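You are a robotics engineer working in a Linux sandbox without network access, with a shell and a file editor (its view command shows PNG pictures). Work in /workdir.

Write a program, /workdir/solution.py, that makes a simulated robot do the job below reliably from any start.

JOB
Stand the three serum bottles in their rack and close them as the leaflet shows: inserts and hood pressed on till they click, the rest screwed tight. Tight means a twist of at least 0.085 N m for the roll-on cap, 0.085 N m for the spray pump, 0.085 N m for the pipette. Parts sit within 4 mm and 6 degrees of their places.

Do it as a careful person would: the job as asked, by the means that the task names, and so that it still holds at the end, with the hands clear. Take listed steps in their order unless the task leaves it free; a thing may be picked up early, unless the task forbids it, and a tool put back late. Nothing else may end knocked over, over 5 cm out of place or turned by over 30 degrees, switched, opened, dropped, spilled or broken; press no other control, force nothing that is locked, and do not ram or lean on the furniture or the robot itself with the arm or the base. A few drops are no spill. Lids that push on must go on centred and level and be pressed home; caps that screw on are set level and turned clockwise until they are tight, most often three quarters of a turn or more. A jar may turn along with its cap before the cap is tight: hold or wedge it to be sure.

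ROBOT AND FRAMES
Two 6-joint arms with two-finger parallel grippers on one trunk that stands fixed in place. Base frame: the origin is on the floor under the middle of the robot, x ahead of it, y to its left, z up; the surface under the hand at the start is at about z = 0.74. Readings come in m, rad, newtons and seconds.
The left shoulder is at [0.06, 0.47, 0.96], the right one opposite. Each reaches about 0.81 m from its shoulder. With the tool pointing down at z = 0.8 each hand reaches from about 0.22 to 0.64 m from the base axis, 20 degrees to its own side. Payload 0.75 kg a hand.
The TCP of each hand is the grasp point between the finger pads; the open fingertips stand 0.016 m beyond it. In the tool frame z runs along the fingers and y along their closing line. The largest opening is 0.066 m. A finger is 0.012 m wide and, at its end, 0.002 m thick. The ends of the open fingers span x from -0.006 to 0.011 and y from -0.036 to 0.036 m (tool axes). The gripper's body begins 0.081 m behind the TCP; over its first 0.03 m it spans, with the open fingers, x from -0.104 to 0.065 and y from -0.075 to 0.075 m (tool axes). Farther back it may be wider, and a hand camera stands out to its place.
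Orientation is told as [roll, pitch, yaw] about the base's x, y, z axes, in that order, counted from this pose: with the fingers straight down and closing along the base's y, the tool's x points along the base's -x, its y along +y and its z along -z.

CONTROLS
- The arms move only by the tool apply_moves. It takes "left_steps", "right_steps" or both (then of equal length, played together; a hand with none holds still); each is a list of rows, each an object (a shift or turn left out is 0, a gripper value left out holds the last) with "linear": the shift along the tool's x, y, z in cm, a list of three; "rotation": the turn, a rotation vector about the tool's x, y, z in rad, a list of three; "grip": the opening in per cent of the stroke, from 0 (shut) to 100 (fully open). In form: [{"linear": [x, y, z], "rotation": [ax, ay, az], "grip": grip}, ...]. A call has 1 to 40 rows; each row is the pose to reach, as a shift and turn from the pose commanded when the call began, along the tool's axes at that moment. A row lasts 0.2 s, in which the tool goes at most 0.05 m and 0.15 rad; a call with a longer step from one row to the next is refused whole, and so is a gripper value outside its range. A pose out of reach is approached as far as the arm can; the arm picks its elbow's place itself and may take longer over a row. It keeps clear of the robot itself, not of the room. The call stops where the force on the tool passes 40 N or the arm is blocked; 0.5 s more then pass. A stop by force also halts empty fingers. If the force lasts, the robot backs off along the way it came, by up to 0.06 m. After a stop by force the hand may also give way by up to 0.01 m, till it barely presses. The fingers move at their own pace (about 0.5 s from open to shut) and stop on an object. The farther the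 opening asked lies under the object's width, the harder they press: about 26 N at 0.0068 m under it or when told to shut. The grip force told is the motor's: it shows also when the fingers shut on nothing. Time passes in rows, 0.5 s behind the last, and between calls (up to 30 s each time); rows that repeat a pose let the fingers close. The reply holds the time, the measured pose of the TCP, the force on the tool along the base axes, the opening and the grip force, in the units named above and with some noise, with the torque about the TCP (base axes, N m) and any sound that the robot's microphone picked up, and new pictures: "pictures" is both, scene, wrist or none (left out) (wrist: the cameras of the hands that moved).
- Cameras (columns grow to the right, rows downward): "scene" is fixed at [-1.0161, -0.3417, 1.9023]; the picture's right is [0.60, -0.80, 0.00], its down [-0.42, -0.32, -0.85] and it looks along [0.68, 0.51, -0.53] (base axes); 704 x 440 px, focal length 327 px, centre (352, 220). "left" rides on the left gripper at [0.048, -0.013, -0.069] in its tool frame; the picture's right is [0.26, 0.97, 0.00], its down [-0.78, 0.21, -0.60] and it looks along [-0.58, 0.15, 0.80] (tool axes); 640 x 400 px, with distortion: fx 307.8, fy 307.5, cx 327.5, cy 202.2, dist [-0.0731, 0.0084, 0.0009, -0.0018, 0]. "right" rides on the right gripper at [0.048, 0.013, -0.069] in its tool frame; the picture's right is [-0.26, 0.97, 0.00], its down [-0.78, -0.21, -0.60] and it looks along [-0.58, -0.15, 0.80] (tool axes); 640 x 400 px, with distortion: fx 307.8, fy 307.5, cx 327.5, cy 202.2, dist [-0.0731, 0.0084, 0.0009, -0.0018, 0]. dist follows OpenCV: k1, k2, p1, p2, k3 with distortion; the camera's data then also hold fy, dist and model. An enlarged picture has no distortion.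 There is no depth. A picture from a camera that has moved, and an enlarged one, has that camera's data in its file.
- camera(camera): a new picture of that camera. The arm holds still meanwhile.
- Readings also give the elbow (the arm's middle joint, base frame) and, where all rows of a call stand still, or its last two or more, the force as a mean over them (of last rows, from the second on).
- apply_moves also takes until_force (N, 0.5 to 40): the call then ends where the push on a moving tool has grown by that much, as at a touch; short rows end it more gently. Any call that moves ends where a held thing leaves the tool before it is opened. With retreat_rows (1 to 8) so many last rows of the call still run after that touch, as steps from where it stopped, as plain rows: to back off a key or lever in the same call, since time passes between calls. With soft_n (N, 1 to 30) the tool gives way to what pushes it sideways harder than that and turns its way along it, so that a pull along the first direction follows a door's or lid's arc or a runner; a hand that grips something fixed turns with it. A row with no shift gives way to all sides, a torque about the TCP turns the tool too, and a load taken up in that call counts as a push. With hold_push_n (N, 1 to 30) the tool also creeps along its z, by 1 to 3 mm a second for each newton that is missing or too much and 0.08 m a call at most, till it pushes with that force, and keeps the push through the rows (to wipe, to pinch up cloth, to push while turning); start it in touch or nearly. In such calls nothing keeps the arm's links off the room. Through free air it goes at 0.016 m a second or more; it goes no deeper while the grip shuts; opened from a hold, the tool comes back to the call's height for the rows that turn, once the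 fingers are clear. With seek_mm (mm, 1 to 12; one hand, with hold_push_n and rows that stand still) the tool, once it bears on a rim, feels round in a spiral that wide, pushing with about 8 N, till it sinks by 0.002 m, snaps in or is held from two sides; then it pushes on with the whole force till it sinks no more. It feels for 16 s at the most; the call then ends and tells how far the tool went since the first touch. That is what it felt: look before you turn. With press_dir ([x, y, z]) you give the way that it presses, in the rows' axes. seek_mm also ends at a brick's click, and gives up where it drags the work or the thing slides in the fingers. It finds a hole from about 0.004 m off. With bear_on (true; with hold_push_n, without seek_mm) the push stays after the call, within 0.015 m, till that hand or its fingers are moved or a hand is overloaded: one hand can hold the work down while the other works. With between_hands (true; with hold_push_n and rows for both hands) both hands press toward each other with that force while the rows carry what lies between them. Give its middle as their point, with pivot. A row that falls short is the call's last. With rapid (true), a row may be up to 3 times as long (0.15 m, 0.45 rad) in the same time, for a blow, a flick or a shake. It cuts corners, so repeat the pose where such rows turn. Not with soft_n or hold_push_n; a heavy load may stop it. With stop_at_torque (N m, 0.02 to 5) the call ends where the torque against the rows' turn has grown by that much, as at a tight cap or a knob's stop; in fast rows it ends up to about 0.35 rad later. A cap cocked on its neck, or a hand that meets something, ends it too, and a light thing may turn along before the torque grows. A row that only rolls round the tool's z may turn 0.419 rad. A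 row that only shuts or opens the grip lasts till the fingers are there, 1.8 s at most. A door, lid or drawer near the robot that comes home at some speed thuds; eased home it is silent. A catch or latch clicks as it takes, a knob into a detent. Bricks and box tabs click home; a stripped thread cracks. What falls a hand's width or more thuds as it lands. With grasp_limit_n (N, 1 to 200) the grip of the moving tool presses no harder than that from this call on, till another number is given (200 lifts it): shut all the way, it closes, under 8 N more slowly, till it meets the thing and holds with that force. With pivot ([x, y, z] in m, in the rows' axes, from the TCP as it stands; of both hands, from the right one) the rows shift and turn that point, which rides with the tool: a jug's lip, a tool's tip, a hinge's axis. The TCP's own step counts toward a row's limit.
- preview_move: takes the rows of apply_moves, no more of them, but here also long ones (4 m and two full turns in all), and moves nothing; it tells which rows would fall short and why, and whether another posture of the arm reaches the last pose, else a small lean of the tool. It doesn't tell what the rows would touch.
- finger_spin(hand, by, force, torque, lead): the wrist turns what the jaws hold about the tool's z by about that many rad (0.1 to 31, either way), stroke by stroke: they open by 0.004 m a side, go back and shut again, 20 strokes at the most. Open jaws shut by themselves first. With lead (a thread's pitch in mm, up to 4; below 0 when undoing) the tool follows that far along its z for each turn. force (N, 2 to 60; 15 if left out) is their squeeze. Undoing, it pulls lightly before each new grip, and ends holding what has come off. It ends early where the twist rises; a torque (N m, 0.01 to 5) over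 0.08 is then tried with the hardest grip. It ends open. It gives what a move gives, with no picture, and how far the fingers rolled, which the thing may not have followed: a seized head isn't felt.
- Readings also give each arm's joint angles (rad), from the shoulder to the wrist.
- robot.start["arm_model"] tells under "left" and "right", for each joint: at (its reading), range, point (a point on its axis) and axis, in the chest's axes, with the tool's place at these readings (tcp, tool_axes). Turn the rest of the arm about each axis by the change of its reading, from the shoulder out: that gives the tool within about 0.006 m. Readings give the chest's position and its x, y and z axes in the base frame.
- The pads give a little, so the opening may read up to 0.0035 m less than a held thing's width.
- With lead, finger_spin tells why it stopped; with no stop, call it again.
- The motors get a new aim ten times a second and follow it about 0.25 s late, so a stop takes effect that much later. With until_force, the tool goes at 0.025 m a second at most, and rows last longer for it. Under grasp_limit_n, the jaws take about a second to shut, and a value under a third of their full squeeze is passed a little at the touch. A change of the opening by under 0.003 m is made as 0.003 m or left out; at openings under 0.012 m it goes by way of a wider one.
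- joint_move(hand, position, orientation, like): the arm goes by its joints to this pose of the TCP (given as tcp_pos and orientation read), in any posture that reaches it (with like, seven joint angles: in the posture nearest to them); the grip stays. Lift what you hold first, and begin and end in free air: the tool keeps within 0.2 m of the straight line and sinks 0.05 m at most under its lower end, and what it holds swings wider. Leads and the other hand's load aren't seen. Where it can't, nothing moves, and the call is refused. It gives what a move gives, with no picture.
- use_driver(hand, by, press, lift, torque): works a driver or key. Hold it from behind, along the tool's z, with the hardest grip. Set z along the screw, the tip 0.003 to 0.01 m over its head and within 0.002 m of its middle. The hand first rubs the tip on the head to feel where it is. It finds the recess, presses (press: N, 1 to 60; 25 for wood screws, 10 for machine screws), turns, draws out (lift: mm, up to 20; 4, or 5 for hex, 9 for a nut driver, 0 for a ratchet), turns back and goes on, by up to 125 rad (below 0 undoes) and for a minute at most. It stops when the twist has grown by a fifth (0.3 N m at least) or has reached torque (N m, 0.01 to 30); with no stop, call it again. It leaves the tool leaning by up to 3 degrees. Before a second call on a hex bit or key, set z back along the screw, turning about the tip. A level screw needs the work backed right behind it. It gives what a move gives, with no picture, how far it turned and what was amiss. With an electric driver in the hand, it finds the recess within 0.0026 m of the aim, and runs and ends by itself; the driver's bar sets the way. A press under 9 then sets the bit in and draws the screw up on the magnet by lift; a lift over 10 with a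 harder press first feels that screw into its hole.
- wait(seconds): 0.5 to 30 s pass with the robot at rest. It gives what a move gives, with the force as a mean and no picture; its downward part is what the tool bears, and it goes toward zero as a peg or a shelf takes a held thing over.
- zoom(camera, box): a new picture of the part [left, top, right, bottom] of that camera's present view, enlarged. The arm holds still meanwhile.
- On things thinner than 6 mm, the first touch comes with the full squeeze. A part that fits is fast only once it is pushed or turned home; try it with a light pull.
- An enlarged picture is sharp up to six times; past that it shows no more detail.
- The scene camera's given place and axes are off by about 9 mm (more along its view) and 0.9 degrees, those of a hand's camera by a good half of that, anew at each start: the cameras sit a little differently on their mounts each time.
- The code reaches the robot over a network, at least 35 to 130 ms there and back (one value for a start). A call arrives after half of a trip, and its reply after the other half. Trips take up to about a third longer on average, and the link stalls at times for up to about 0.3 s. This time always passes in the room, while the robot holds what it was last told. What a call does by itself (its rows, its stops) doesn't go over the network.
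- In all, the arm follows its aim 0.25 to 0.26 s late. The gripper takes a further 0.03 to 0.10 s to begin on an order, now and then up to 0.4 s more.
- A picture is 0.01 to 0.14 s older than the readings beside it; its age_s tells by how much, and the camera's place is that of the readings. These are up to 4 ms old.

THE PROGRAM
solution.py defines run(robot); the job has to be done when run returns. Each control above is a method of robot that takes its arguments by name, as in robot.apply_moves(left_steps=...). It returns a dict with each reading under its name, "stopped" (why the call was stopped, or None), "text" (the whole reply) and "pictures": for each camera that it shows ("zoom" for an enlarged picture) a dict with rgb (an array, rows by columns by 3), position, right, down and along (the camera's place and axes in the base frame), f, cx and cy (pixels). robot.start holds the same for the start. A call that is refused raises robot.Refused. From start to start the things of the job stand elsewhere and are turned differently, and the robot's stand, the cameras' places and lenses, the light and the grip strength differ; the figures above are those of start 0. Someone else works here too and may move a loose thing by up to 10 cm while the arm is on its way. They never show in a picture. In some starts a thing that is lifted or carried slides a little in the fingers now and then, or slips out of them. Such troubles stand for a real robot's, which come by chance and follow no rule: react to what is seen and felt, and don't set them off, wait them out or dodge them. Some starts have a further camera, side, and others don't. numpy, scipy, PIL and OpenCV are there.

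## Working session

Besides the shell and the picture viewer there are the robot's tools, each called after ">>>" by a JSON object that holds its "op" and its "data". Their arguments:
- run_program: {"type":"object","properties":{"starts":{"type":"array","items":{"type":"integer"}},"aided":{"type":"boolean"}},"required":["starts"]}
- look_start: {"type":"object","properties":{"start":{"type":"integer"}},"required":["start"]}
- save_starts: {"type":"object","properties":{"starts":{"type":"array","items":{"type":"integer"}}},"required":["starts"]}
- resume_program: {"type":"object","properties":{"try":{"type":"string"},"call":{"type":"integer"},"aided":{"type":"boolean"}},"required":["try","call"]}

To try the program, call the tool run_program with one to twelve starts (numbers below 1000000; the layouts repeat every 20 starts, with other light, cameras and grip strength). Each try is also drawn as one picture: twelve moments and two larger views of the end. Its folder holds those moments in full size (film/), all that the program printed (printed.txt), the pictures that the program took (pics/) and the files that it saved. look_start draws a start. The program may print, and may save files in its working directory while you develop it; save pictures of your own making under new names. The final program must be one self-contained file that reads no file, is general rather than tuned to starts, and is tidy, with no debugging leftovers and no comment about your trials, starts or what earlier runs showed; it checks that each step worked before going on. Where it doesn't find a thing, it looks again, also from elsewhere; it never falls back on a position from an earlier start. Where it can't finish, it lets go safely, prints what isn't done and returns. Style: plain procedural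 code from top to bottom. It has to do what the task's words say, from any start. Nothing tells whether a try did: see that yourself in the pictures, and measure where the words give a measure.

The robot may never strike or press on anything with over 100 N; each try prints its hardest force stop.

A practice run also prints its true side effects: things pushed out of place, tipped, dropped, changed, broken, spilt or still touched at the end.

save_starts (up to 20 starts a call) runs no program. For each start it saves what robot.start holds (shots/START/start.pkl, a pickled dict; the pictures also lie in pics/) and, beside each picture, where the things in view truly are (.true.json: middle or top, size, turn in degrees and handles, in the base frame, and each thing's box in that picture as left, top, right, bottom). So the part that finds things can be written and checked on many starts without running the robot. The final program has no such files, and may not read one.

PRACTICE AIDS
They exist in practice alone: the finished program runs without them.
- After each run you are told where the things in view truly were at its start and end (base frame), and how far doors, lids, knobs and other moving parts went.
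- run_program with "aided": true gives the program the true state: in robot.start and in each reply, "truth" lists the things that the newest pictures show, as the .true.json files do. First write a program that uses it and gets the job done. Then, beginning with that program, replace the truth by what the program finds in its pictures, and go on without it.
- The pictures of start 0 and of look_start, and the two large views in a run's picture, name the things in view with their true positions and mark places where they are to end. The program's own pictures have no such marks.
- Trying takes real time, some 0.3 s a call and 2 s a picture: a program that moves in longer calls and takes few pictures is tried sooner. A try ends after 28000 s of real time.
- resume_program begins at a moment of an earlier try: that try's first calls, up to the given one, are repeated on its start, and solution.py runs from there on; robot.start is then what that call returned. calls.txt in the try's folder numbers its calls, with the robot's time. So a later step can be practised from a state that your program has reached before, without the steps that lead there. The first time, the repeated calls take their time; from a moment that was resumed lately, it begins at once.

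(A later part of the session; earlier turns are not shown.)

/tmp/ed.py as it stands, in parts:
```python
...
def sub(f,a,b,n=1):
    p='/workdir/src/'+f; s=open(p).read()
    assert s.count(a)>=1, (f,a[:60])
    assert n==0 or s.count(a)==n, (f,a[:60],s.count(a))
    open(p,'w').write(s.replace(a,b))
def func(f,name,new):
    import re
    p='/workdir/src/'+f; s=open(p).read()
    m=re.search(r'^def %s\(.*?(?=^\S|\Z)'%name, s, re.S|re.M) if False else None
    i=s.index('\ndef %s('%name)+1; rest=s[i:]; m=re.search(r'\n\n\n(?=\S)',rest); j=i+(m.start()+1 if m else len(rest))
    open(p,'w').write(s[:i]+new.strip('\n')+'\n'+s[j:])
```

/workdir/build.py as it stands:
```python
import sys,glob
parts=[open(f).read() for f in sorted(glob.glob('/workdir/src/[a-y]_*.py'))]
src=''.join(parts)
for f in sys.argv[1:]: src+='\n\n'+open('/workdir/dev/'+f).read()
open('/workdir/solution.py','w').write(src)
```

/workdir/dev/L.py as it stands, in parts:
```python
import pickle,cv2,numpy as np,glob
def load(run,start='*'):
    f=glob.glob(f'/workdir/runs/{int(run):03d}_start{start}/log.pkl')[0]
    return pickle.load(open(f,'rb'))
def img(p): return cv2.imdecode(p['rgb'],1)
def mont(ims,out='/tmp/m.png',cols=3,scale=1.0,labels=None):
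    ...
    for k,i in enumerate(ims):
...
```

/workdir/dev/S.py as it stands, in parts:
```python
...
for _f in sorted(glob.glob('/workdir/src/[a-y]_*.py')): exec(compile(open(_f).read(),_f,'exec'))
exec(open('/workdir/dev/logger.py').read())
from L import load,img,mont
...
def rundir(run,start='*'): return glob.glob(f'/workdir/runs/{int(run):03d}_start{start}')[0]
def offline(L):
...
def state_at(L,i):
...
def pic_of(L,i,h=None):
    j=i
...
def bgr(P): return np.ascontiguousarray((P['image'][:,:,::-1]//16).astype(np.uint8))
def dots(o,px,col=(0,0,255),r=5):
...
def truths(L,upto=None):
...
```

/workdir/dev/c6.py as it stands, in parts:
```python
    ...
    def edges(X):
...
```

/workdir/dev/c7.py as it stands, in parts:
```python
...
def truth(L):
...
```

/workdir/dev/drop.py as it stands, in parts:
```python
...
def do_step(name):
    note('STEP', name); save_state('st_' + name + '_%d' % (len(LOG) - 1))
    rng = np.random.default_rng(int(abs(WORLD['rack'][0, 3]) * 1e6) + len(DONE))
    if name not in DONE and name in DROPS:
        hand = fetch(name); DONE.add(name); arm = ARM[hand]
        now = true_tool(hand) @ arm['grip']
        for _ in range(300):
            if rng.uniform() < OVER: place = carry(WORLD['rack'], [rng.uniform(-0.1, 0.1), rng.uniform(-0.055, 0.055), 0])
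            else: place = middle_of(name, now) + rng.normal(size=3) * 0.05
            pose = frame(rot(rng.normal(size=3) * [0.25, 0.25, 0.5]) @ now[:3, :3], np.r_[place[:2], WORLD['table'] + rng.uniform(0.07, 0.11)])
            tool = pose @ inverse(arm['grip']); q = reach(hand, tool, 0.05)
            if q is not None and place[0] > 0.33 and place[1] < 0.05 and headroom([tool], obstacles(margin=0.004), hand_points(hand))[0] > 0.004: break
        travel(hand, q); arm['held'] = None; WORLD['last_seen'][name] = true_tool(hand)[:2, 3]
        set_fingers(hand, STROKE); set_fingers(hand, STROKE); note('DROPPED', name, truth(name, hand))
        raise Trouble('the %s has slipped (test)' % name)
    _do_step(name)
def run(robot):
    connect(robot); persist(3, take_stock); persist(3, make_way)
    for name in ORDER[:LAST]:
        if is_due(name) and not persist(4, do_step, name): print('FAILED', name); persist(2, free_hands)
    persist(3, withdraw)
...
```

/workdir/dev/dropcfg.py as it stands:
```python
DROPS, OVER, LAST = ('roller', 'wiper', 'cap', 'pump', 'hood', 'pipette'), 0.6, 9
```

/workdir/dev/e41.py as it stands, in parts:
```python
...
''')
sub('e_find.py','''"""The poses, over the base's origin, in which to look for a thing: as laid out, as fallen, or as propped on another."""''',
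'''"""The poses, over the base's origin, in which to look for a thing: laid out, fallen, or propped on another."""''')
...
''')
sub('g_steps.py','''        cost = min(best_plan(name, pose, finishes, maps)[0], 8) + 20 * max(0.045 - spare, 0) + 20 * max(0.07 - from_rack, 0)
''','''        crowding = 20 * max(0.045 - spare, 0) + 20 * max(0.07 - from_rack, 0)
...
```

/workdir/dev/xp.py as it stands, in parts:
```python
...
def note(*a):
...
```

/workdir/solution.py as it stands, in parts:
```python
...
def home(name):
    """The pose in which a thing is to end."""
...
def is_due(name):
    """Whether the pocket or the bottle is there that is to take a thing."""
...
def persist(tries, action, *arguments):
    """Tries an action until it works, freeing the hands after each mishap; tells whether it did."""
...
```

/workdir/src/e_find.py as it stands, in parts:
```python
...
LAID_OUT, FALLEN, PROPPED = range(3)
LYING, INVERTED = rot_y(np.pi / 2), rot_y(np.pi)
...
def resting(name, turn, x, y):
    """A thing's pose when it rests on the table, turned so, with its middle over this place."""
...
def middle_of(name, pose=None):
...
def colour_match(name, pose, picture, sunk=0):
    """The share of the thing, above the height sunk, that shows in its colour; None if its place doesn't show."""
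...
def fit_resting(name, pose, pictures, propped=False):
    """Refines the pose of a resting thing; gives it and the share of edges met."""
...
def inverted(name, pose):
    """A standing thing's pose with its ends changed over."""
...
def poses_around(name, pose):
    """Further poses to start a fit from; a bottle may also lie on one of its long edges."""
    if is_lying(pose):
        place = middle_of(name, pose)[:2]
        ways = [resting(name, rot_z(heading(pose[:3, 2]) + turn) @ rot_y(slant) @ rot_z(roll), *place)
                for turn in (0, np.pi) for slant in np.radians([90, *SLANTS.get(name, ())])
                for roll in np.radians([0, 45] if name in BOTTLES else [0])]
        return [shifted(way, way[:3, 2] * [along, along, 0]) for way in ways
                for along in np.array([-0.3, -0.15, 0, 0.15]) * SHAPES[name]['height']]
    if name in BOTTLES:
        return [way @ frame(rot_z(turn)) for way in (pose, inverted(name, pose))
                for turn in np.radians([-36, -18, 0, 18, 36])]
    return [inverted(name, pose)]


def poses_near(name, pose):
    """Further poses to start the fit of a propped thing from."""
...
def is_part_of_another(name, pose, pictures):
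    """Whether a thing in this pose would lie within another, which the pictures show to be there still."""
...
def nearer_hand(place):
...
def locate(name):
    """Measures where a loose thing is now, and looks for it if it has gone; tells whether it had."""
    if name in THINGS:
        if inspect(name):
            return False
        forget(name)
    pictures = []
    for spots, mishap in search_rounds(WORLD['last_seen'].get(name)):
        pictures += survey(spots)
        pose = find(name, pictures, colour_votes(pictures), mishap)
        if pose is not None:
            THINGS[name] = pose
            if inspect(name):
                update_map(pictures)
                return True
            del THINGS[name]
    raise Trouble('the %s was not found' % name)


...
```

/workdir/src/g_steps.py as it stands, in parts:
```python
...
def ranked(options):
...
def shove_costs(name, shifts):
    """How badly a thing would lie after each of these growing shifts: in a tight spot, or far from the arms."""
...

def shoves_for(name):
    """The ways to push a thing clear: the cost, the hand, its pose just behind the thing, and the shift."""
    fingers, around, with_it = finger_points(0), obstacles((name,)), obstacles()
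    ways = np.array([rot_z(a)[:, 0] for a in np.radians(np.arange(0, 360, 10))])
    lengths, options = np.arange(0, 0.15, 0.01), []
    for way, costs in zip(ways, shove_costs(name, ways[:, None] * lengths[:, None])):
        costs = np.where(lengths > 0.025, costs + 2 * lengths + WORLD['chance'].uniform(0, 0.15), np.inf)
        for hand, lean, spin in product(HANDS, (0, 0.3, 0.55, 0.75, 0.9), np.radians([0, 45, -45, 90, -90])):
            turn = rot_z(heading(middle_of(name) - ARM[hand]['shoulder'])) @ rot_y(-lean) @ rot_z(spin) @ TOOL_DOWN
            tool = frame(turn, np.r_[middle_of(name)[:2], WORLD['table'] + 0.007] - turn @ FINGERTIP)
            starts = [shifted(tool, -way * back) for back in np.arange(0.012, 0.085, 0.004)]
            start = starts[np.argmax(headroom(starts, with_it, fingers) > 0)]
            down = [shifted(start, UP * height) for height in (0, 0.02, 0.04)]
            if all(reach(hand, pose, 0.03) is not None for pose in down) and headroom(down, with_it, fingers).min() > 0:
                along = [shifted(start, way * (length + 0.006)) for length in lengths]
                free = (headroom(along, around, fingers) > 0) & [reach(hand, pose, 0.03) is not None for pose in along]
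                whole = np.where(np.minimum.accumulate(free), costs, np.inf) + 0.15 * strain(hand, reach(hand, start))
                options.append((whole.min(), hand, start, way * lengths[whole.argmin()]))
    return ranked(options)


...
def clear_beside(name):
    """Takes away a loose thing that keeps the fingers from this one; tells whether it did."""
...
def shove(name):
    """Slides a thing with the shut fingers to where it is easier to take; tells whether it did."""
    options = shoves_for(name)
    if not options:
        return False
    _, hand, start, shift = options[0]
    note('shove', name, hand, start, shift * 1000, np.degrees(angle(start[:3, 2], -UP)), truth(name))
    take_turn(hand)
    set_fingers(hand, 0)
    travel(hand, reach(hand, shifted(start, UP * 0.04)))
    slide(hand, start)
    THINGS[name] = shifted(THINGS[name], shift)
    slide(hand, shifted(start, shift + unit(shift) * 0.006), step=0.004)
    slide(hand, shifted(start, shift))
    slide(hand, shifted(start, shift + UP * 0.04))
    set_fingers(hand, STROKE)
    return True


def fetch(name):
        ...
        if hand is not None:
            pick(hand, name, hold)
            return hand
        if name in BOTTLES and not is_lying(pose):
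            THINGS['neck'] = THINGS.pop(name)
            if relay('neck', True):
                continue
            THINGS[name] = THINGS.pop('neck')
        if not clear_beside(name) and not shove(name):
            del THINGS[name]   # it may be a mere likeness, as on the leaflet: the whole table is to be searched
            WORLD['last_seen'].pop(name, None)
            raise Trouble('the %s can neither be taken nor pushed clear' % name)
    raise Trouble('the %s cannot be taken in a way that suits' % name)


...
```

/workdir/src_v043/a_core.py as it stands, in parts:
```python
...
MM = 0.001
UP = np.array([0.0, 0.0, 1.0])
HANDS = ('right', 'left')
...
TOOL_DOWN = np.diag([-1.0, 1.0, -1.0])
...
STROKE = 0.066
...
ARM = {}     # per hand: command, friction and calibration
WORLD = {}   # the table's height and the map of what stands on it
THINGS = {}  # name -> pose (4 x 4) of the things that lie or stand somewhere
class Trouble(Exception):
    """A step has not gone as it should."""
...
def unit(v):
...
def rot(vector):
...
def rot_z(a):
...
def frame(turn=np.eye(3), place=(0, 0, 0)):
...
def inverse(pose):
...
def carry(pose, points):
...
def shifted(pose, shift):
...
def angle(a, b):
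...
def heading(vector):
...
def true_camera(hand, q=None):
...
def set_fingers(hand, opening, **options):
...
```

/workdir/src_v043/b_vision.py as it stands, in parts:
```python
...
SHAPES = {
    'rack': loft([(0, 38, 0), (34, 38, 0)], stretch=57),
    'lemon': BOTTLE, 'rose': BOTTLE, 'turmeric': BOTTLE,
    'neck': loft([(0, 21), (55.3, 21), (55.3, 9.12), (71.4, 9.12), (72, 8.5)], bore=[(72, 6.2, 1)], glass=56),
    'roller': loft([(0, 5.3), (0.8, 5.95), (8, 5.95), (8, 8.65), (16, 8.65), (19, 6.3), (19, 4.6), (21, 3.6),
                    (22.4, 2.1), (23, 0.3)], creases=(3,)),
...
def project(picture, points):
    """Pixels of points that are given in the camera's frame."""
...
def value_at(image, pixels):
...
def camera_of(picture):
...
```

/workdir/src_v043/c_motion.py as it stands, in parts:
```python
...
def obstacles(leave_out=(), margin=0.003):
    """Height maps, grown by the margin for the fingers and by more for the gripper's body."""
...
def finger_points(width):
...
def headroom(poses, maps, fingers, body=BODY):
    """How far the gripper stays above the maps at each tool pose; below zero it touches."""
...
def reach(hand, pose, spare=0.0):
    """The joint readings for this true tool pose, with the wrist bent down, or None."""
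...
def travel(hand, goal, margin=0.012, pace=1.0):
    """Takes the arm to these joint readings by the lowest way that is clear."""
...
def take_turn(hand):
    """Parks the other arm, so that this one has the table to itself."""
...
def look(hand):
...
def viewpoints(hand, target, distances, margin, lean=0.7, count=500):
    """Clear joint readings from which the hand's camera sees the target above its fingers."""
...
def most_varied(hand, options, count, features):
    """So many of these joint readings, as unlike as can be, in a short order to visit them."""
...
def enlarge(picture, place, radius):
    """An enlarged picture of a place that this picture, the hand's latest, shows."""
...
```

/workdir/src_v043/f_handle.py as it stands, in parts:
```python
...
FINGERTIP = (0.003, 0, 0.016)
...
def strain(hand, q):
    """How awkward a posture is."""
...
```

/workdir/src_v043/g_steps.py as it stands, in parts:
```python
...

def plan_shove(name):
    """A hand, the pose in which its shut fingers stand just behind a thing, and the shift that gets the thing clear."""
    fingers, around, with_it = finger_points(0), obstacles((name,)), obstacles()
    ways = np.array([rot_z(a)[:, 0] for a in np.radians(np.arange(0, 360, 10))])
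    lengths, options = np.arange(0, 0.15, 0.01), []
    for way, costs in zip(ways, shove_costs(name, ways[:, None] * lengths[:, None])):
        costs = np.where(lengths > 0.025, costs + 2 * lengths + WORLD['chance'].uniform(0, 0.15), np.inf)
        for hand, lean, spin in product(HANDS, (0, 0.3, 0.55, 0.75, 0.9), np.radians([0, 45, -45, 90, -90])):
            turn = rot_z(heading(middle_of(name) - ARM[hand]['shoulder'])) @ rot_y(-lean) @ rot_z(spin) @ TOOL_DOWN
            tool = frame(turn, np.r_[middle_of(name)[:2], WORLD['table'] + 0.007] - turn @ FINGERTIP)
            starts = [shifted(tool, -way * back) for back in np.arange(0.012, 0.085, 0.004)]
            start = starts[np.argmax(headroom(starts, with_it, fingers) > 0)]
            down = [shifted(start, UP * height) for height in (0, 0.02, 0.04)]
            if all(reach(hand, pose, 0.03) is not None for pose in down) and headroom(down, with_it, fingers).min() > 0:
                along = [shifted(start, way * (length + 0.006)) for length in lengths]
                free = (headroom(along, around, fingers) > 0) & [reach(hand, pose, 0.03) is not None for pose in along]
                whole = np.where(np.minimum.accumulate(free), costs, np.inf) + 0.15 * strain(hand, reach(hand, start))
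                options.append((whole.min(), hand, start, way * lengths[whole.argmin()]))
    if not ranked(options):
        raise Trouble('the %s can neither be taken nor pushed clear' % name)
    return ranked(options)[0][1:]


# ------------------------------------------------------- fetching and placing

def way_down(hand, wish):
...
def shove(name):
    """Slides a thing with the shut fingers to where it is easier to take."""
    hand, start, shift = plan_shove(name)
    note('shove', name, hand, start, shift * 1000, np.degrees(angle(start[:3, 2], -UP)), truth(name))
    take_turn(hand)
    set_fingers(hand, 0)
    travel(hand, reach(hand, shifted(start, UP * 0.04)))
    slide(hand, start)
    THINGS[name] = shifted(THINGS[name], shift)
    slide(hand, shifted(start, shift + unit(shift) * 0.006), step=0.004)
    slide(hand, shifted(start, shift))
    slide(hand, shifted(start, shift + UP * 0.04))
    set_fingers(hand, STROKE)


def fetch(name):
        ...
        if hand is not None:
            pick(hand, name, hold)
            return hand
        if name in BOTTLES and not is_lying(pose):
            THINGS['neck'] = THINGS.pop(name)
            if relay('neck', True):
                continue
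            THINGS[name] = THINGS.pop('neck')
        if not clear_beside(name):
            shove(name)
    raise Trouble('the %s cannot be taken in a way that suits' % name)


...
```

```bash
cd /workdir; cat > /tmp/e.py <<'E'
import sys; sys.path.insert(0,'/workdir/dev')
from ed import *
func('g_steps.py','shoves_for','''
def plan_shove(name):
    """A hand, the pose in which its shut fingers stand just behind a thing, and the shift that gets the thing clear."""
    fingers, around, with_it = finger_points(0), obstacles((name,)), obstacles()
    ways = np.array([rot_z(a)[:, 0] for a in np.radians(np.arange(0, 360, 10))])
    stances = list(product(HANDS, (0, 0.3, 0.55, 0.75, 0.9), (0, 0.3, -0.3, 0.55, -0.55), np.arange(-2, 3) * np.pi / 4))
    lengths, options = np.arange(0, 0.15, 0.01), []
    for way, costs in zip(ways, shove_costs(name, ways[:, None] * lengths[:, None])):
        costs = np.where(lengths > 0.025, costs + 2 * lengths + WORLD['chance'].uniform(0, 0.15), np.inf)
        for hand, lean, sway, spin in stances if costs.min() < np.inf else []:
            outward = rot_z(heading(middle_of(name) - ARM[hand]['shoulder']))
            turn = outward @ rot(np.array([sway, -lean, 0])) @ rot_z(spin) @ TOOL_DOWN
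            tool = frame(turn, np.r_[middle_of(name)[:2], WORLD['table'] + 0.007] - turn @ FINGERTIP)
            starts = [shifted(tool, -way * back) for back in np.arange(0.012, 0.085, 0.004)]
            start = starts[np.argmax(headroom(starts, with_it, fingers) > 0)]
            down = [shifted(start, UP * height) for height in (0, 0.02, 0.04)]
            if headroom(down, with_it, fingers).min() > 0 and all(reach(hand, pose, 0.03) is not None for pose in down):
                along = [shifted(start, way * (length + 0.006)) for length in lengths]
                free = (headroom(along, around, fingers) > 0) & [reach(hand, pose, 0.03) is not None for pose in along]
                whole = np.where(np.minimum.accumulate(free), costs, np.inf) + 0.15 * strain(hand, reach(hand, start))
                options.append((whole.min() + 0.4 * abs(sway), hand, start, way * lengths[whole.argmin()]))
    if not ranked(options):
        raise Trouble('the %s can neither be taken nor pushed clear' % name)
    return ranked(options)[0][1:]
''')
sub('g_steps.py','''    """Slides a thing with the shut fingers to where it is easier to take; tells whether it did."""
    options = shoves_for(name)
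    if not options:
        return False
    _, hand, start, shift = options[0]
''','''    """Slides a thing with the shut fingers to where it is easier to take."""
    hand, start, shift = plan_shove(name)
''')
sub('g_steps.py','''    set_fingers(hand, STROKE)
    return True
''','''    set_fingers(hand, STROKE)
''')
sub('g_steps.py','''        if not clear_beside(name) and not shove(name):
            del THINGS[name]   # it may be a mere likeness, as on the leaflet: the whole table is to be searched
            WORLD['last_seen'].pop(name, None)
            raise Trouble('the %s can neither be taken nor pushed clear' % name)
''','''        if not clear_beside(name):
            shove(name)
''')
sub('e_find.py','''                for along in np.array([-0.3, -0.15, 0, 0.15]) * SHAPES[name]['height']]
''','''                for along in np.array([-0.3, -0.15, 0, 0.15]) * SHAPES[name]['height']] + [
            resting(name, turn, *place) for turn in (np.eye(3), INVERTED) if SHAPES[name]['height'] < 0.04]
''')
func('e_find.py','inspect','''
def closest_fit(name, pictures):
    """The pose of a resting thing that suits these pictures from near by best, and the share of edges met."""
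    def merit(found):   # a cap on its head shows every edge of an upright one, and its inner rim too
        return found[1] + 0.05 * (name == 'cap' and found[0][2, 2] < -0.7)

    pose = THINGS[name]
    for _ in range(2):
        starts = [pose] + poses_around(name, pose)
        pose, share = max((fit_resting(name, start, pictures) for start in starts), key=merit)
    if share < 0.7:
        starts = poses_near(name, pose) + [THINGS[name]]
        propped, better = max((fit_resting(name, start, pictures, True) for start in starts), key=merit)
        if better > max(share + 0.12, 0.62) and not is_part_of_another(name, propped, pictures):
            return propped, better
    return pose, share


def inspect(name, least=0.5):
    """Measures a resting thing from near by; tells whether it was there, with at least this share of its edges."""
    place = middle_of(name)
    hand, wide, near = nearer_hand(place), [], []
    take_turn(hand)
    for q in most_varied(hand, viewpoints(hand, place, (0.15, 0.22), 0.015, 0.85), 3,
                         lambda q: unit(true_camera(hand, q)[:3, 3] - place)):
        travel(hand, q)
        wide.append(look(hand))
        near.append(enlarge(wide[-1], place, SHAPES[name]['height'] * 0.6 + 0.012))
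    pose, share = closest_fit(name, near)
    match = max((colour_match(name, pose, picture) or 0 for picture in wide), default=0)
    note('inspect', name, share, match, pose, pose[:3, 2], truth(name))
    if share > least and match > 0.25:
        THINGS[name] = pose
    return share > least and match > 0.25
''')
sub('e_find.py','''            if inspect(name):
                update_map''','''            if inspect(name, 0.6 if mishap == PROPPED else 0.5):   # a drawing on the leaflet may pass for propped
                update_map''')
E
python3 /tmp/e.py; cd dev; cat > r4.py <<'E'
from S import *
import sys
from multiprocessing import Pool
def one(a):
    run,st=a; L=load(run,st); offline(L); out=[]
    for l in open(rundir(run,st)+'/notes.txt'):
        w=l.split()
        if not l.startswith('#') or w[1]!='inspect' or w[2] in ('neck',): continue
        i=int(w[0][1:]); name=w[2]
        js=[j for j in range(i,i-16,-1) if L[j][0]=='zoom' and 'inspect' in L[j][1]][:3]
        if len(js)<3 or name not in L[i][4]['things']: continue
        state_at(L,i); WORLD.update(L[i][4]['small'])
        T=truths(L,i+1).get(name)
        if T is None: continue
        near=[pic_of(L,j) for j in js]
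        pose,share=closest_fit(name,near)
        tilt=np.degrees(angle(pose[:3,2],UP)); d=np.linalg.norm(middle_of(name,pose)[:2]-T['centre'][:2])
        if d<0.04 and (abs(tilt-T['tilt'])>12 or abs(share-float(w[3]))>0.03 or T['tilt']>150 or (name=='cap' and T['tilt']<20)): out.append('%d %s %s old %s new %.2f tilt %.0f true %d d %.0f'%(st,w[0],name,w[3],share,tilt,T['tilt'],d*1000))
        else: out.append('')
    return out
if __name__=='__main__':
    with Pool(4) as p: R=p.map(one,[(44,s) for s in (143,144,145,146,147,148,149,150,151,154)])
    R=sum(R,[]); print(len(R)); print('\n'.join(r for r in R if r))
E
nproc; timeout 560 python3 r4.py
```

```text
2
269
143 #1911 hood old 0.38 new 0.44 tilt 0 true 0 d 7
144 #1042 cap old 1.00 new 0.96 tilt 90 true 90 d 7
145 #764 cap old 1.00 new 0.98 tilt 180 true 180 d 6
145 #955 cap old 1.00 new 0.97 tilt 180 true 177 d 6
146 #687 cap old 1.00 new 1.00 tilt 0 true 0 d 3
147 #645 wiper old 0.65 new 0.99 tilt 180 true 180 d 7
147 #757 wiper old 0.64 new 0.97 tilt 180 true 180 d 7
147 #867 wiper old 0.65 new 0.98 tilt 180 true 180 d 7
147 #932 cap old 0.98 new 0.95 tilt 180 true 180 d 7
147 #1048 cap old 0.97 new 0.93 tilt 180 true 180 d 7
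147 #1166 cap old 1.00 new 1.00 tilt 0 true 180 d 7
150 #850 wiper old 0.49 new 0.39 tilt 99 true 0 d 3
150 #926 wiper old 0.44 new 0.51 tilt 110 true 0 d 4
150 #980 wiper old 0.59 new 0.61 tilt 130 true 0 d 4
150 #1391 pipette old 0.30 new 0.35 tilt 103 true 90 d 13
150 #1921 hood old 0.91 new 0.26 tilt 0 true 0 d 4
151 #753 cap old 0.91 new 0.91 tilt 0 true 0 d 6
```

```bash
cd /workdir/dev; cat > r5.py <<'E'
from S import *
for st,i in ((145,764),(145,955),(146,687),(147,932),(147,1048),(147,1166),(151,753)):
    L=load(44,st); offline(L); name='cap'
    js=[j for j in range(i,i-16,-1) if L[j][0]=='zoom' and 'inspect' in L[j][1]][:3]
    state_at(L,i); WORLD.update(L[i][4]['small']); near=[pic_of(L,j) for j in js]
    pose,share=closest_fit(name,near)
    print(st,i,pose[2,2].round(1),share,fit_resting(name,inverted(name,pose),near)[1])
E
python3 r5.py
```

```text
145 764 -1.0 0.9824253075571178 0.9974683544303797
145 955 -1.0 0.9630931458699473 0.9974747474747475
146 687 1.0 1.0 0.7495590828924162
147 932 -1.0 0.9486692015209125 0.98
147 1048 -1.0 0.9272388059701493 0.9667590027700831
147 1166 1.0 0.9971014492753624 0.9251439539347409
151 753 1.0 0.9090909090909091 0.8161120840630472
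```

```bash
cd /workdir/dev; cat > r5.py <<'E'
from S import *
T=[]
for st,i in ((145,764),(145,955),(146,687),(147,932),(147,1048),(147,1166),(151,753)):
    L=load(44,st); offline(L); name='cap'
    js=[j for j in range(i,i-16,-1) if L[j][0]=='zoom' and 'inspect' in L[j][1]][:3]
    state_at(L,i); WORLD.update(L[i][4]['small']); near=[pic_of(L,j) for j in js]
    pose,share=closest_fit(name,near)
    if pose[2,2]<0: pose=inverted(name,pose)
    out=[]
    for P in near:
        ring=lambda r: np.median(value_at(P['image'],project(P,carry(inverse(camera_of(P))@pose,np.array([rot_z(a)@[r,0,0.034] for a in np.arange(0,6.28,0.3)]))))[:,1])
        out.append(round(ring(0.006)/ring(0.0113),2))
    print(st,i,out); T.append(np.vstack([cv2.resize(bgr(P),(200,200)) for P in near]))
cv2.imwrite('/tmp/a.png',np.hstack(T))
E
python3 r5.py
```

```text
145 764 [np.float64(0.15), np.float64(0.13), np.float64(0.13)]
145 955 [np.float64(0.17), np.float64(0.16), np.float64(0.14)]
146 687 [np.float64(1.0), np.float64(1.04), np.float64(1.01)]
147 932 [np.float64(0.19), np.float64(0.22), np.float64(0.15)]
147 1048 [np.float64(0.2), np.float64(0.77), np.float64(0.33)]
147 1166 [np.float64(0.22), np.float64(0.1), np.float64(0.36)]
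151 753 [np.float64(0.99), np.float64(0.97), np.float64(0.99)]
```

View /tmp/a.png

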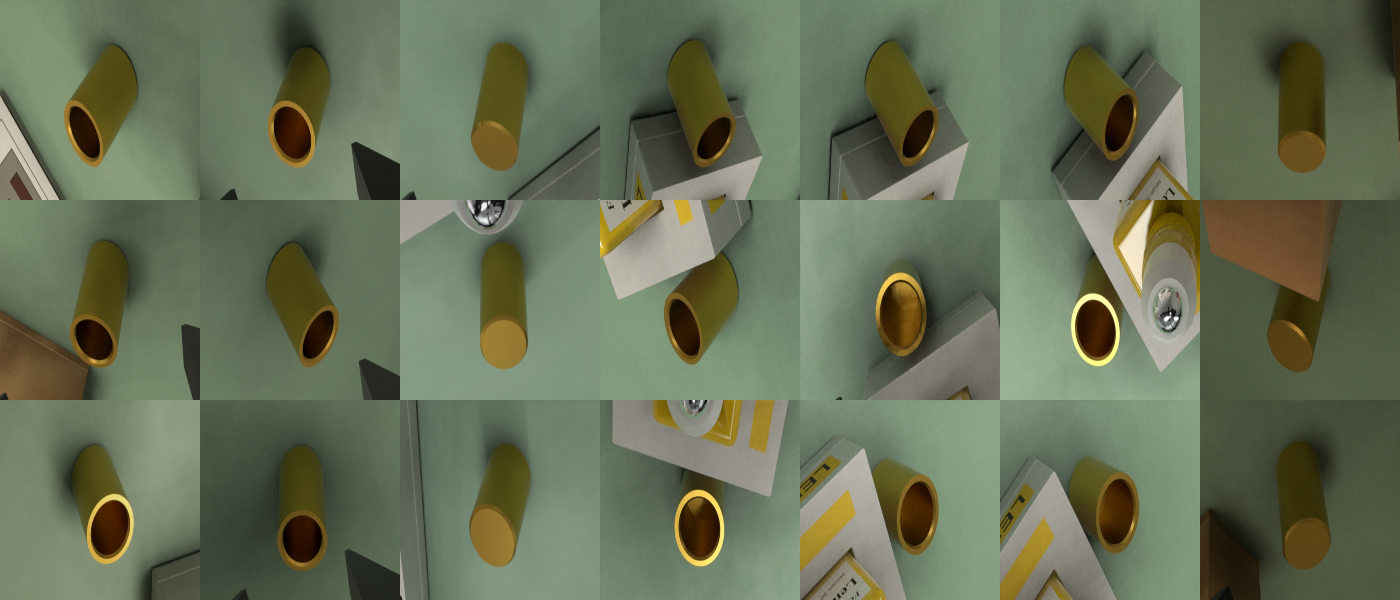

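```bash
cd /workdir; cat > /tmp/e.py <<'E'
import sys; sys.path.insert(0,'/workdir/dev')
from ed import *
func('e_find.py','closest_fit','''
def shade_within(pose, pictures):
    """How bright the middle of the cap's top is against its rim; where it is dark, that end is the mouth."""
    top, shades = UP * SHAPES['cap']['height'], []
    rings = top + np.array([[rot_z(a)[:, 0] * radius * MM for a in np.arange(0, 6.3, 0.3)] for radius in (6, 11.3)])
    for picture in pictures:
        seen = inverse(camera_of(picture)) @ pose
        if unit(carry(seen, top)) @ seen[:3, 2] < -0.3:
            middle, rim = np.median(value_at(picture['image'], project(picture, carry(seen, rings)))[..., 1], axis=1)
            shades.append(middle / (rim + 1))
    return np.median(shades) if shades else 1


def closest_fit(name, pictures):
    """The pose of a resting thing that suits these pictures from near by best, and the share of edges met."""
    pose = THINGS[name]
    for _ in range(2):
        starts = [pose] + poses_around(name, pose)
        pose, share = max((fit_resting(name, start, pictures) for start in starts), key=lambda found: found[1])
    if share < 0.7:
        starts = poses_near(name, pose) + [THINGS[name]]
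        propped, better = max((fit_resting(name, start, pictures, True) for start in starts), key=lambda fit: fit[1])
        if better > max(share + 0.12, 0.62) and not is_part_of_another(name, propped, pictures):
            pose, share = propped, better
    if name == 'cap' and shade_within(pose, pictures) < 0.45:
        pose = pose @ frame(INVERTED, UP * SHAPES[name]['height'])
    return pose, share
''')
E
python3 /tmp/e.py; cd dev; cat > r6.py <<'E'
from S import *
from multiprocessing import Pool
import os
def one(d):
    run,st=int(d.split('/')[-1][:3]),int(d.split('start')[1]); 
    try: L=load(run,st); offline(L)
    except Exception: return []
    out=[]
    for l in open(d+'/notes.txt'):
        w=l.split()
        if not l.startswith('#') or w[1]!='inspect' or w[2]!='cap' or float(w[3])<0.6: continue
        i=int(w[0][1:])
        js=[j for j in range(i,i-16,-1) if L[j][0]=='zoom' and 'inspect' in L[j][1]][:3]
        if len(js)<3 or 'cap' not in L[i+1][4]['things']: continue
        state_at(L,i); near=[pic_of(L,j) for j in js]; pose=L[i+1][4]['things']['cap']
        if np.abs(pose[:3,3]*1000-eval(w[5])).max()>1: continue
        out.append((round(float(shade_within(pose,near)),2),round(float(shade_within(pose@frame(INVERTED,UP*0.034),near)),2),run,st,i,round(pose[2,2],1)))
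    return out
if __name__=='__main__':
    D=[d for d in sorted(glob.glob('/workdir/runs/0[34][0-9]_start*')) if int(d.split('/')[-1][:3]) in (35,36,37,39,41,42,44) and os.path.exists(d+'/notes.txt')]
    with Pool(2) as p: R=sum(p.map(one,D),[])
    print(len(R)); print('top',sorted(R)[:16]); print('mouth',np.percentile([r[1] for r in R],[5,25,50,75,90]),sum(r[1]==1 for r in R),'unseen top',sum(r[0]==1 for r in R))
E
timeout 560 python3 r6.py
```

```text
132
top [(0.15, 1.0, 44, 145, 764, np.float64(1.0)), (0.16, 1.0, 42, 116, 442, np.float64(-0.0)), (0.16, 1.0, 44, 145, 955, np.float64(1.0)), (0.18, 1.0, 39, 116, 472, np.float64(-0.0)), (0.19, 1.0, 39, 115, 476, np.float64(-0.0)), (0.21, 1.0, 44, 143, 1041, np.float64(-0.0)), (0.48, 1.0, 36, 73, 456, np.float64(-0.0)), (0.6, 1.0, 39, 113, 460, np.float64(-0.0)), (0.87, 0.2, 44, 145, 706, np.float64(-0.0)), (0.92, 0.08, 42, 116, 514, np.float64(-0.0)), (0.92, 0.12, 44, 143, 987, np.float64(-0.0)), (0.92, 0.14, 37, 79, 465, np.float64(-0.0)), (0.93, 1.0, 42, 108, 477, np.float64(-0.0)), (0.94, 0.34, 37, 91, 509, np.float64(-0.0)), (0.95, 0.09, 36, 85, 556, np.float64(-0.0)), (0.95, 0.18, 44, 149, 567, np.float64(-0.0))]
mouth [0.06 0.1  0.21 1.   1.  ] 49 unseen top 36
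```

```bash
cd /workdir; for c in "042 116 442" "039 116 472" "039 115 476" "044 143 1041" "036 73 456" "039 113 460"; do set -- $c; echo "== $c"; awk -v n=$3 '/^#/{i=substr($1,2)+0; if (i>=n && i<n+130 && ($2=="inspect"||$2=="TROUBLE"||$2=="relay"||$2=="direct"||$2=="approach"||$2=="held"||$2=="seat")) print}' runs/$1_start$2/notes.txt | cut -c1-90 | head -11; done; cd dev; cat > r7.py <<'E'
from S import *
T=[]
for run,st,i in ((42,116,442),(39,116,472),(39,115,476),(44,143,1041),(36,73,456),(39,113,460)):
    L=load(run,st); offline(L)
    js=[j for j in range(i,i-16,-1) if L[j][0]=='zoom' and 'inspect' in L[j][1]][:3]
    state_at(L,i); near=[pic_of(L,j) for j in js]; pose=L[i+1][4]['things']['cap']; col=[]
    for P in near:
        o=bgr(P); dots(o,project(P,carry(inverse(camera_of(P))@pose,np.array([[0,0,0.034]]))),(255,0,0),r=40); col.append(cv2.resize(o,(220,220)))
    T.append(np.vstack(col))
cv2.imwrite('/tmp/a.png',np.hstack(T))
E
python3 r7.py
```

```text
== 042 116 442
#442 inspect cap 1.00 1.00 [405.2,-116.2,752.8]
#442 direct cap 2.55 right -55.0
#445 approach cap 0.95 [405.8,-116.6,751.1]
#447 approach cap 0.95 [406.0,-116.8,750.4]
#453 held cap 23.8 0.97 [0.6,-0.0,-2.4,-50.2]
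#456 held cap 23.8 1.00 [0.1,-0.0,-0.2,7.1]
#460 held cap 23.8 1.00 [-0.0,-0.0,0.0,-0.8]
#471 held cap 23.8 0.99 [-1.0,0.1,-1.2,-16.8]
#491 held cap 23.8 0.96 [-6.4,-0.0,-5.8,-8.6]
#491 TROUBLE the cap has slid too far in the fingers 
#497 held cap 23.8 0.99 [0.0,-0.0,-0.1,14.1]
== 039 116 472
#472 inspect cap 0.98 0.96 [405.3,-116.3,752.4]
#472 direct cap 2.55 right -55.0
#476 approach cap 0.94 [405.7,-116.3,750.5]
#478 approach cap 0.95 [405.7,-116.2,749.7]
#485 held cap 23.8 0.98 [0.7,0.1,-1.9,-41.8]
#488 held cap 23.8 0.99 [0.1,-0.1,-0.7,-20.2]
#492 held cap 23.8 1.00 [0.0,0.0,-0.0,0.5]
#504 held cap 23.8 0.99 [-1.0,-0.0,-0.5,11.7]
#524 held cap 23.8 0.95 [-7.7,0.0,-6.4,-19.3]
#524 TROUBLE the cap has slid too far in the fingers 
#530 held cap 23.8 0.99 [0.1,0.0,0.1,24.6]
== 039 115 476
#476 inspect cap 0.99 1.00 [525.6,-294.4,752.9]
#476 direct cap inf None False
#476 relay cap 2.28 right [400.4,-510.5,752.9]
#480 approach cap 0.77 [526.2,-293.7,752.3]
#482 approach cap 0.84 [525.3,-294.2,753.3]
#489 held cap 24.0 0.85 [0.6,0.3,-1.4,26.1]
#492 held cap 24.0 0.83 [0.0,-0.0,-0.0,-3.0]
#509 inspect cap 0.97 1.00 [436.4,-506.3,754.2]
#509 direct cap 3.5 right -50.0
#513 approach cap 0.98 [436.6,-506.2,753.3]
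#515 approach cap 0.98 [436.6,-506.4,753.2]
== 044 143 1041
#1041 inspect cap 0.98 1.00 [606.3,-281.4,753.3]
#1041 direct cap 3.7 right 65.0
#1041 relay cap 2.36 right [364.1,-485.1,752.6]
#1045 approach cap 0.92 [606.6,-281.7,753.4]
#1047 approach cap 0.92 [606.6,-281.8,753.6]
#1057 held cap 23.9 0.74 [0.8,0.3,-1.2,-7.6]
#1061 held cap 23.9 0.75 [-0.0,-0.1,0.6,-5.3]
#1080 inspect cap 0.98 1.00 [399.8,-480.4,753.2]
#1080 direct cap 3.3 right -60.0
#1083 approach cap 0.89 [399.6,-480.4,752.6]
#1085 approach cap 0.93 [399.5,-480.5,752.9]
== 036 73 456
#456 inspect cap 1.00 1.00 [566.8,-166.5,753.9]
#456 direct cap inf None False
#456 relay cap 2.45 right [359.0,-447.2,754.0]
#460 approach cap 0.83 [566.8,-166.6,754.1]
#462 approach cap 0.94 [566.9,-166.6,754.4]
#468 held cap 24.0 0.78 [0.2,0.2,-0.8,-19.7]
#472 held cap 24.0 0.71 [-0.0,-0.1,0.0,0.8]
#489 inspect cap 1.00 1.00 [394.0,-456.0,753.8]
#489 direct cap 3.4 right -55.0
#492 approach cap 1.00 [394.5,-455.6,753.2]
#494 approach cap 0.92 [394.7,-455.7,752.5]
== 039 113 460
#460 inspect cap 0.99 1.00 [567.3,-166.2,754.3]
#460 direct cap inf None False
#460 relay cap 2.40 right [448.6,-454.5,754.5]
#463 approach cap 0.88 [567.0,-166.2,753.9]
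#465 approach cap 0.65 [567.2,-166.3,753.7]
#472 held cap 23.8 0.66 [-0.1,-0.3,-1.3,-1.2]
#476 held cap 23.8 0.66 [0.3,0.2,-1.0,-6.5]
#494 inspect cap 0.98 1.00 [481.5,-465.9,753.9]
#494 direct cap 3.7 right -50.0
#498 approach cap 0.97 [482.3,-465.3,753.3]
#500 approach cap 0.98 [482.2,-465.2,753.3]
```

View /tmp/a.png

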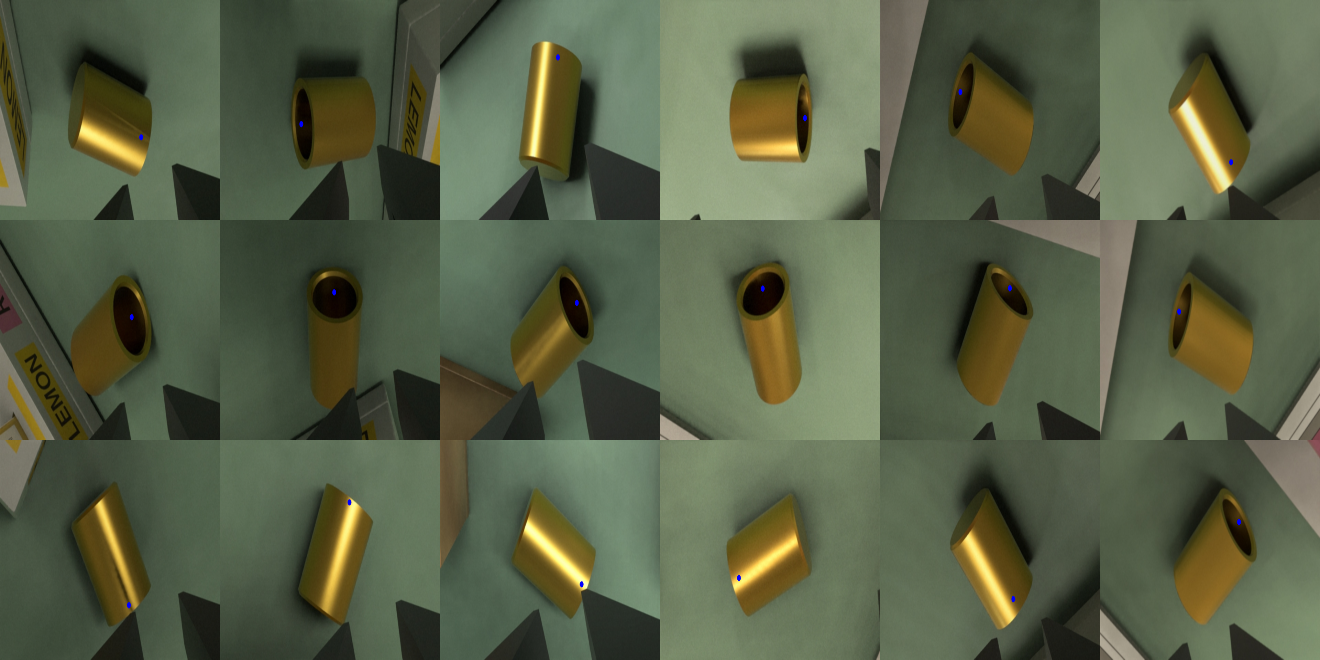

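```bash
cd /workdir; sed -i 's/shade_within(pose, pictures) < 0.45/shade_within(pose, pictures) < 0.72/' src/e_find.py; cd dev; sed -e 's/round(float(shade_within(pose,near)),2)/round(float(shade_within(pose,near)),4)/; s/UP\*0.034),near)),2)/UP*0.034),near)),4)/' -e "s/^    print(len(R)).*/    print(len(R),'neither',[r for r in R if r[0]==1 and r[1]==1]); print('bright mouth',sorted([r for r in R if r[1]>0.5 and r[1]!=1],key=lambda r:r[1]))/" r6.py > r8.py; timeout 560 python3 r8.py
```

```text
132 neither [(1.0, 1.0, 35, 77, 427, np.float64(0.0)), (1.0, 1.0, 36, 76, 484, np.float64(-0.0))]
bright mouth [(0.9481, 0.7667, 39, 111, 469, np.float64(-0.0)), (1.0, 0.9244, 44, 149, 687, np.float64(-0.0)), (1.0119, 0.9787, 44, 150, 144, np.float64(-0.0))]
```

```bash
cd /workdir; for r in 037 039 040 042 043; do for d in runs/${r}_start*; do grep -E "^The " $d/printed.txt | grep -v "is tight" | sed "s|^|${d:5} |" | cut -c1-110; done; done | sort -k3,8 -s | awk '{print}' | head -60
```

```text
043_start133 The cap does not go into its place.
039_start116 The cap has slid too far in the fingers.
040_start127 The cap has slid too far in the fingers.
042_start116 The cap has slid too far in the fingers.
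039_start118 The cap has slipped out of the fingers.
043_start133 The cap has slipped out of the fingers.
043_start137 The cap is no longer where it was.
043_start134 The hood can neither be taken nor pushed clear.
043_start134 The hood can neither be taken nor pushed clear.
042_start116 The hood is no longer where it was.
040_start125 The lemon cannot be put in its place as it is held.
042_start114 The lemon has slid too far in the fingers.
037_start84 The lemon has slipped out of the fingers.
037_start92 The pipette cannot be reached to screw it on.
043_start138 The pipette has slipped out of the fingers.
037_start92 The pump is no longer where it was.
040_start123 The pump is no longer where it was.
037_start90 The roller does not go into its place.
043_start133 The roller has slipped out of the fingers.
039_start104 The roller is no longer where it was.
039_start108 The roller is no longer where it was.
043_start139 The roller is no longer where it was.
037_start93 The turmeric does not go into its place.
039_start110 The turmeric has slid too far in the fingers.
040_start128 The turmeric has slid too far in the fingers.
037_start84 The turmeric has slipped out of the fingers.
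037_start84 The turmeric has slipped out of the fingers.
037_start97 The turmeric has slipped out of the fingers.
037_start97 The turmeric was not found.
037_start97 The turmeric was not found.
037_start97 The turmeric was not found.
037_start97 The turmeric was not found.
037_start97 The turmeric was not found.
037_start97 The turmeric was not found.
037_start97 The turmeric was not found.
037_start96 The wiper is no longer where it was.
039_start114 The wiper is no longer where it was.
039_start117 The wiper is no longer where it was.
040_start128 The wiper is no longer where it was.
```

```bash
cd /workdir; python3 - <<'E'
s=open('dev/drop.py').read()
s=s.replace("else: place = middle_of(name, now) + rng.normal(size=3) * 0.05","else: place = middle_of(name, now) + (home(name)[:3, 3] - middle_of(name, now)) * rng.uniform(0, 0.85) + rng.normal(size=3) * 0.035")
s=s.replace("if is_due(name) and not persist(4, do_step, name)","if is_due(name) and not (name == 'hood' and 'pump' not in WORLD['placed']) and not persist(5, do_step, name)")
open('dev/drop.py','w').write(s)
E
echo "DROPS, OVER, LAST = ORDER, 0.0, 9" > dev/dropcfg.py; python3 build.py logger.py xp.py drop.py dropcfg.py; python3 -m py_compile solution.py; rm -rf src_v045; cp -r src src_v045
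```

```text
(no output)
```

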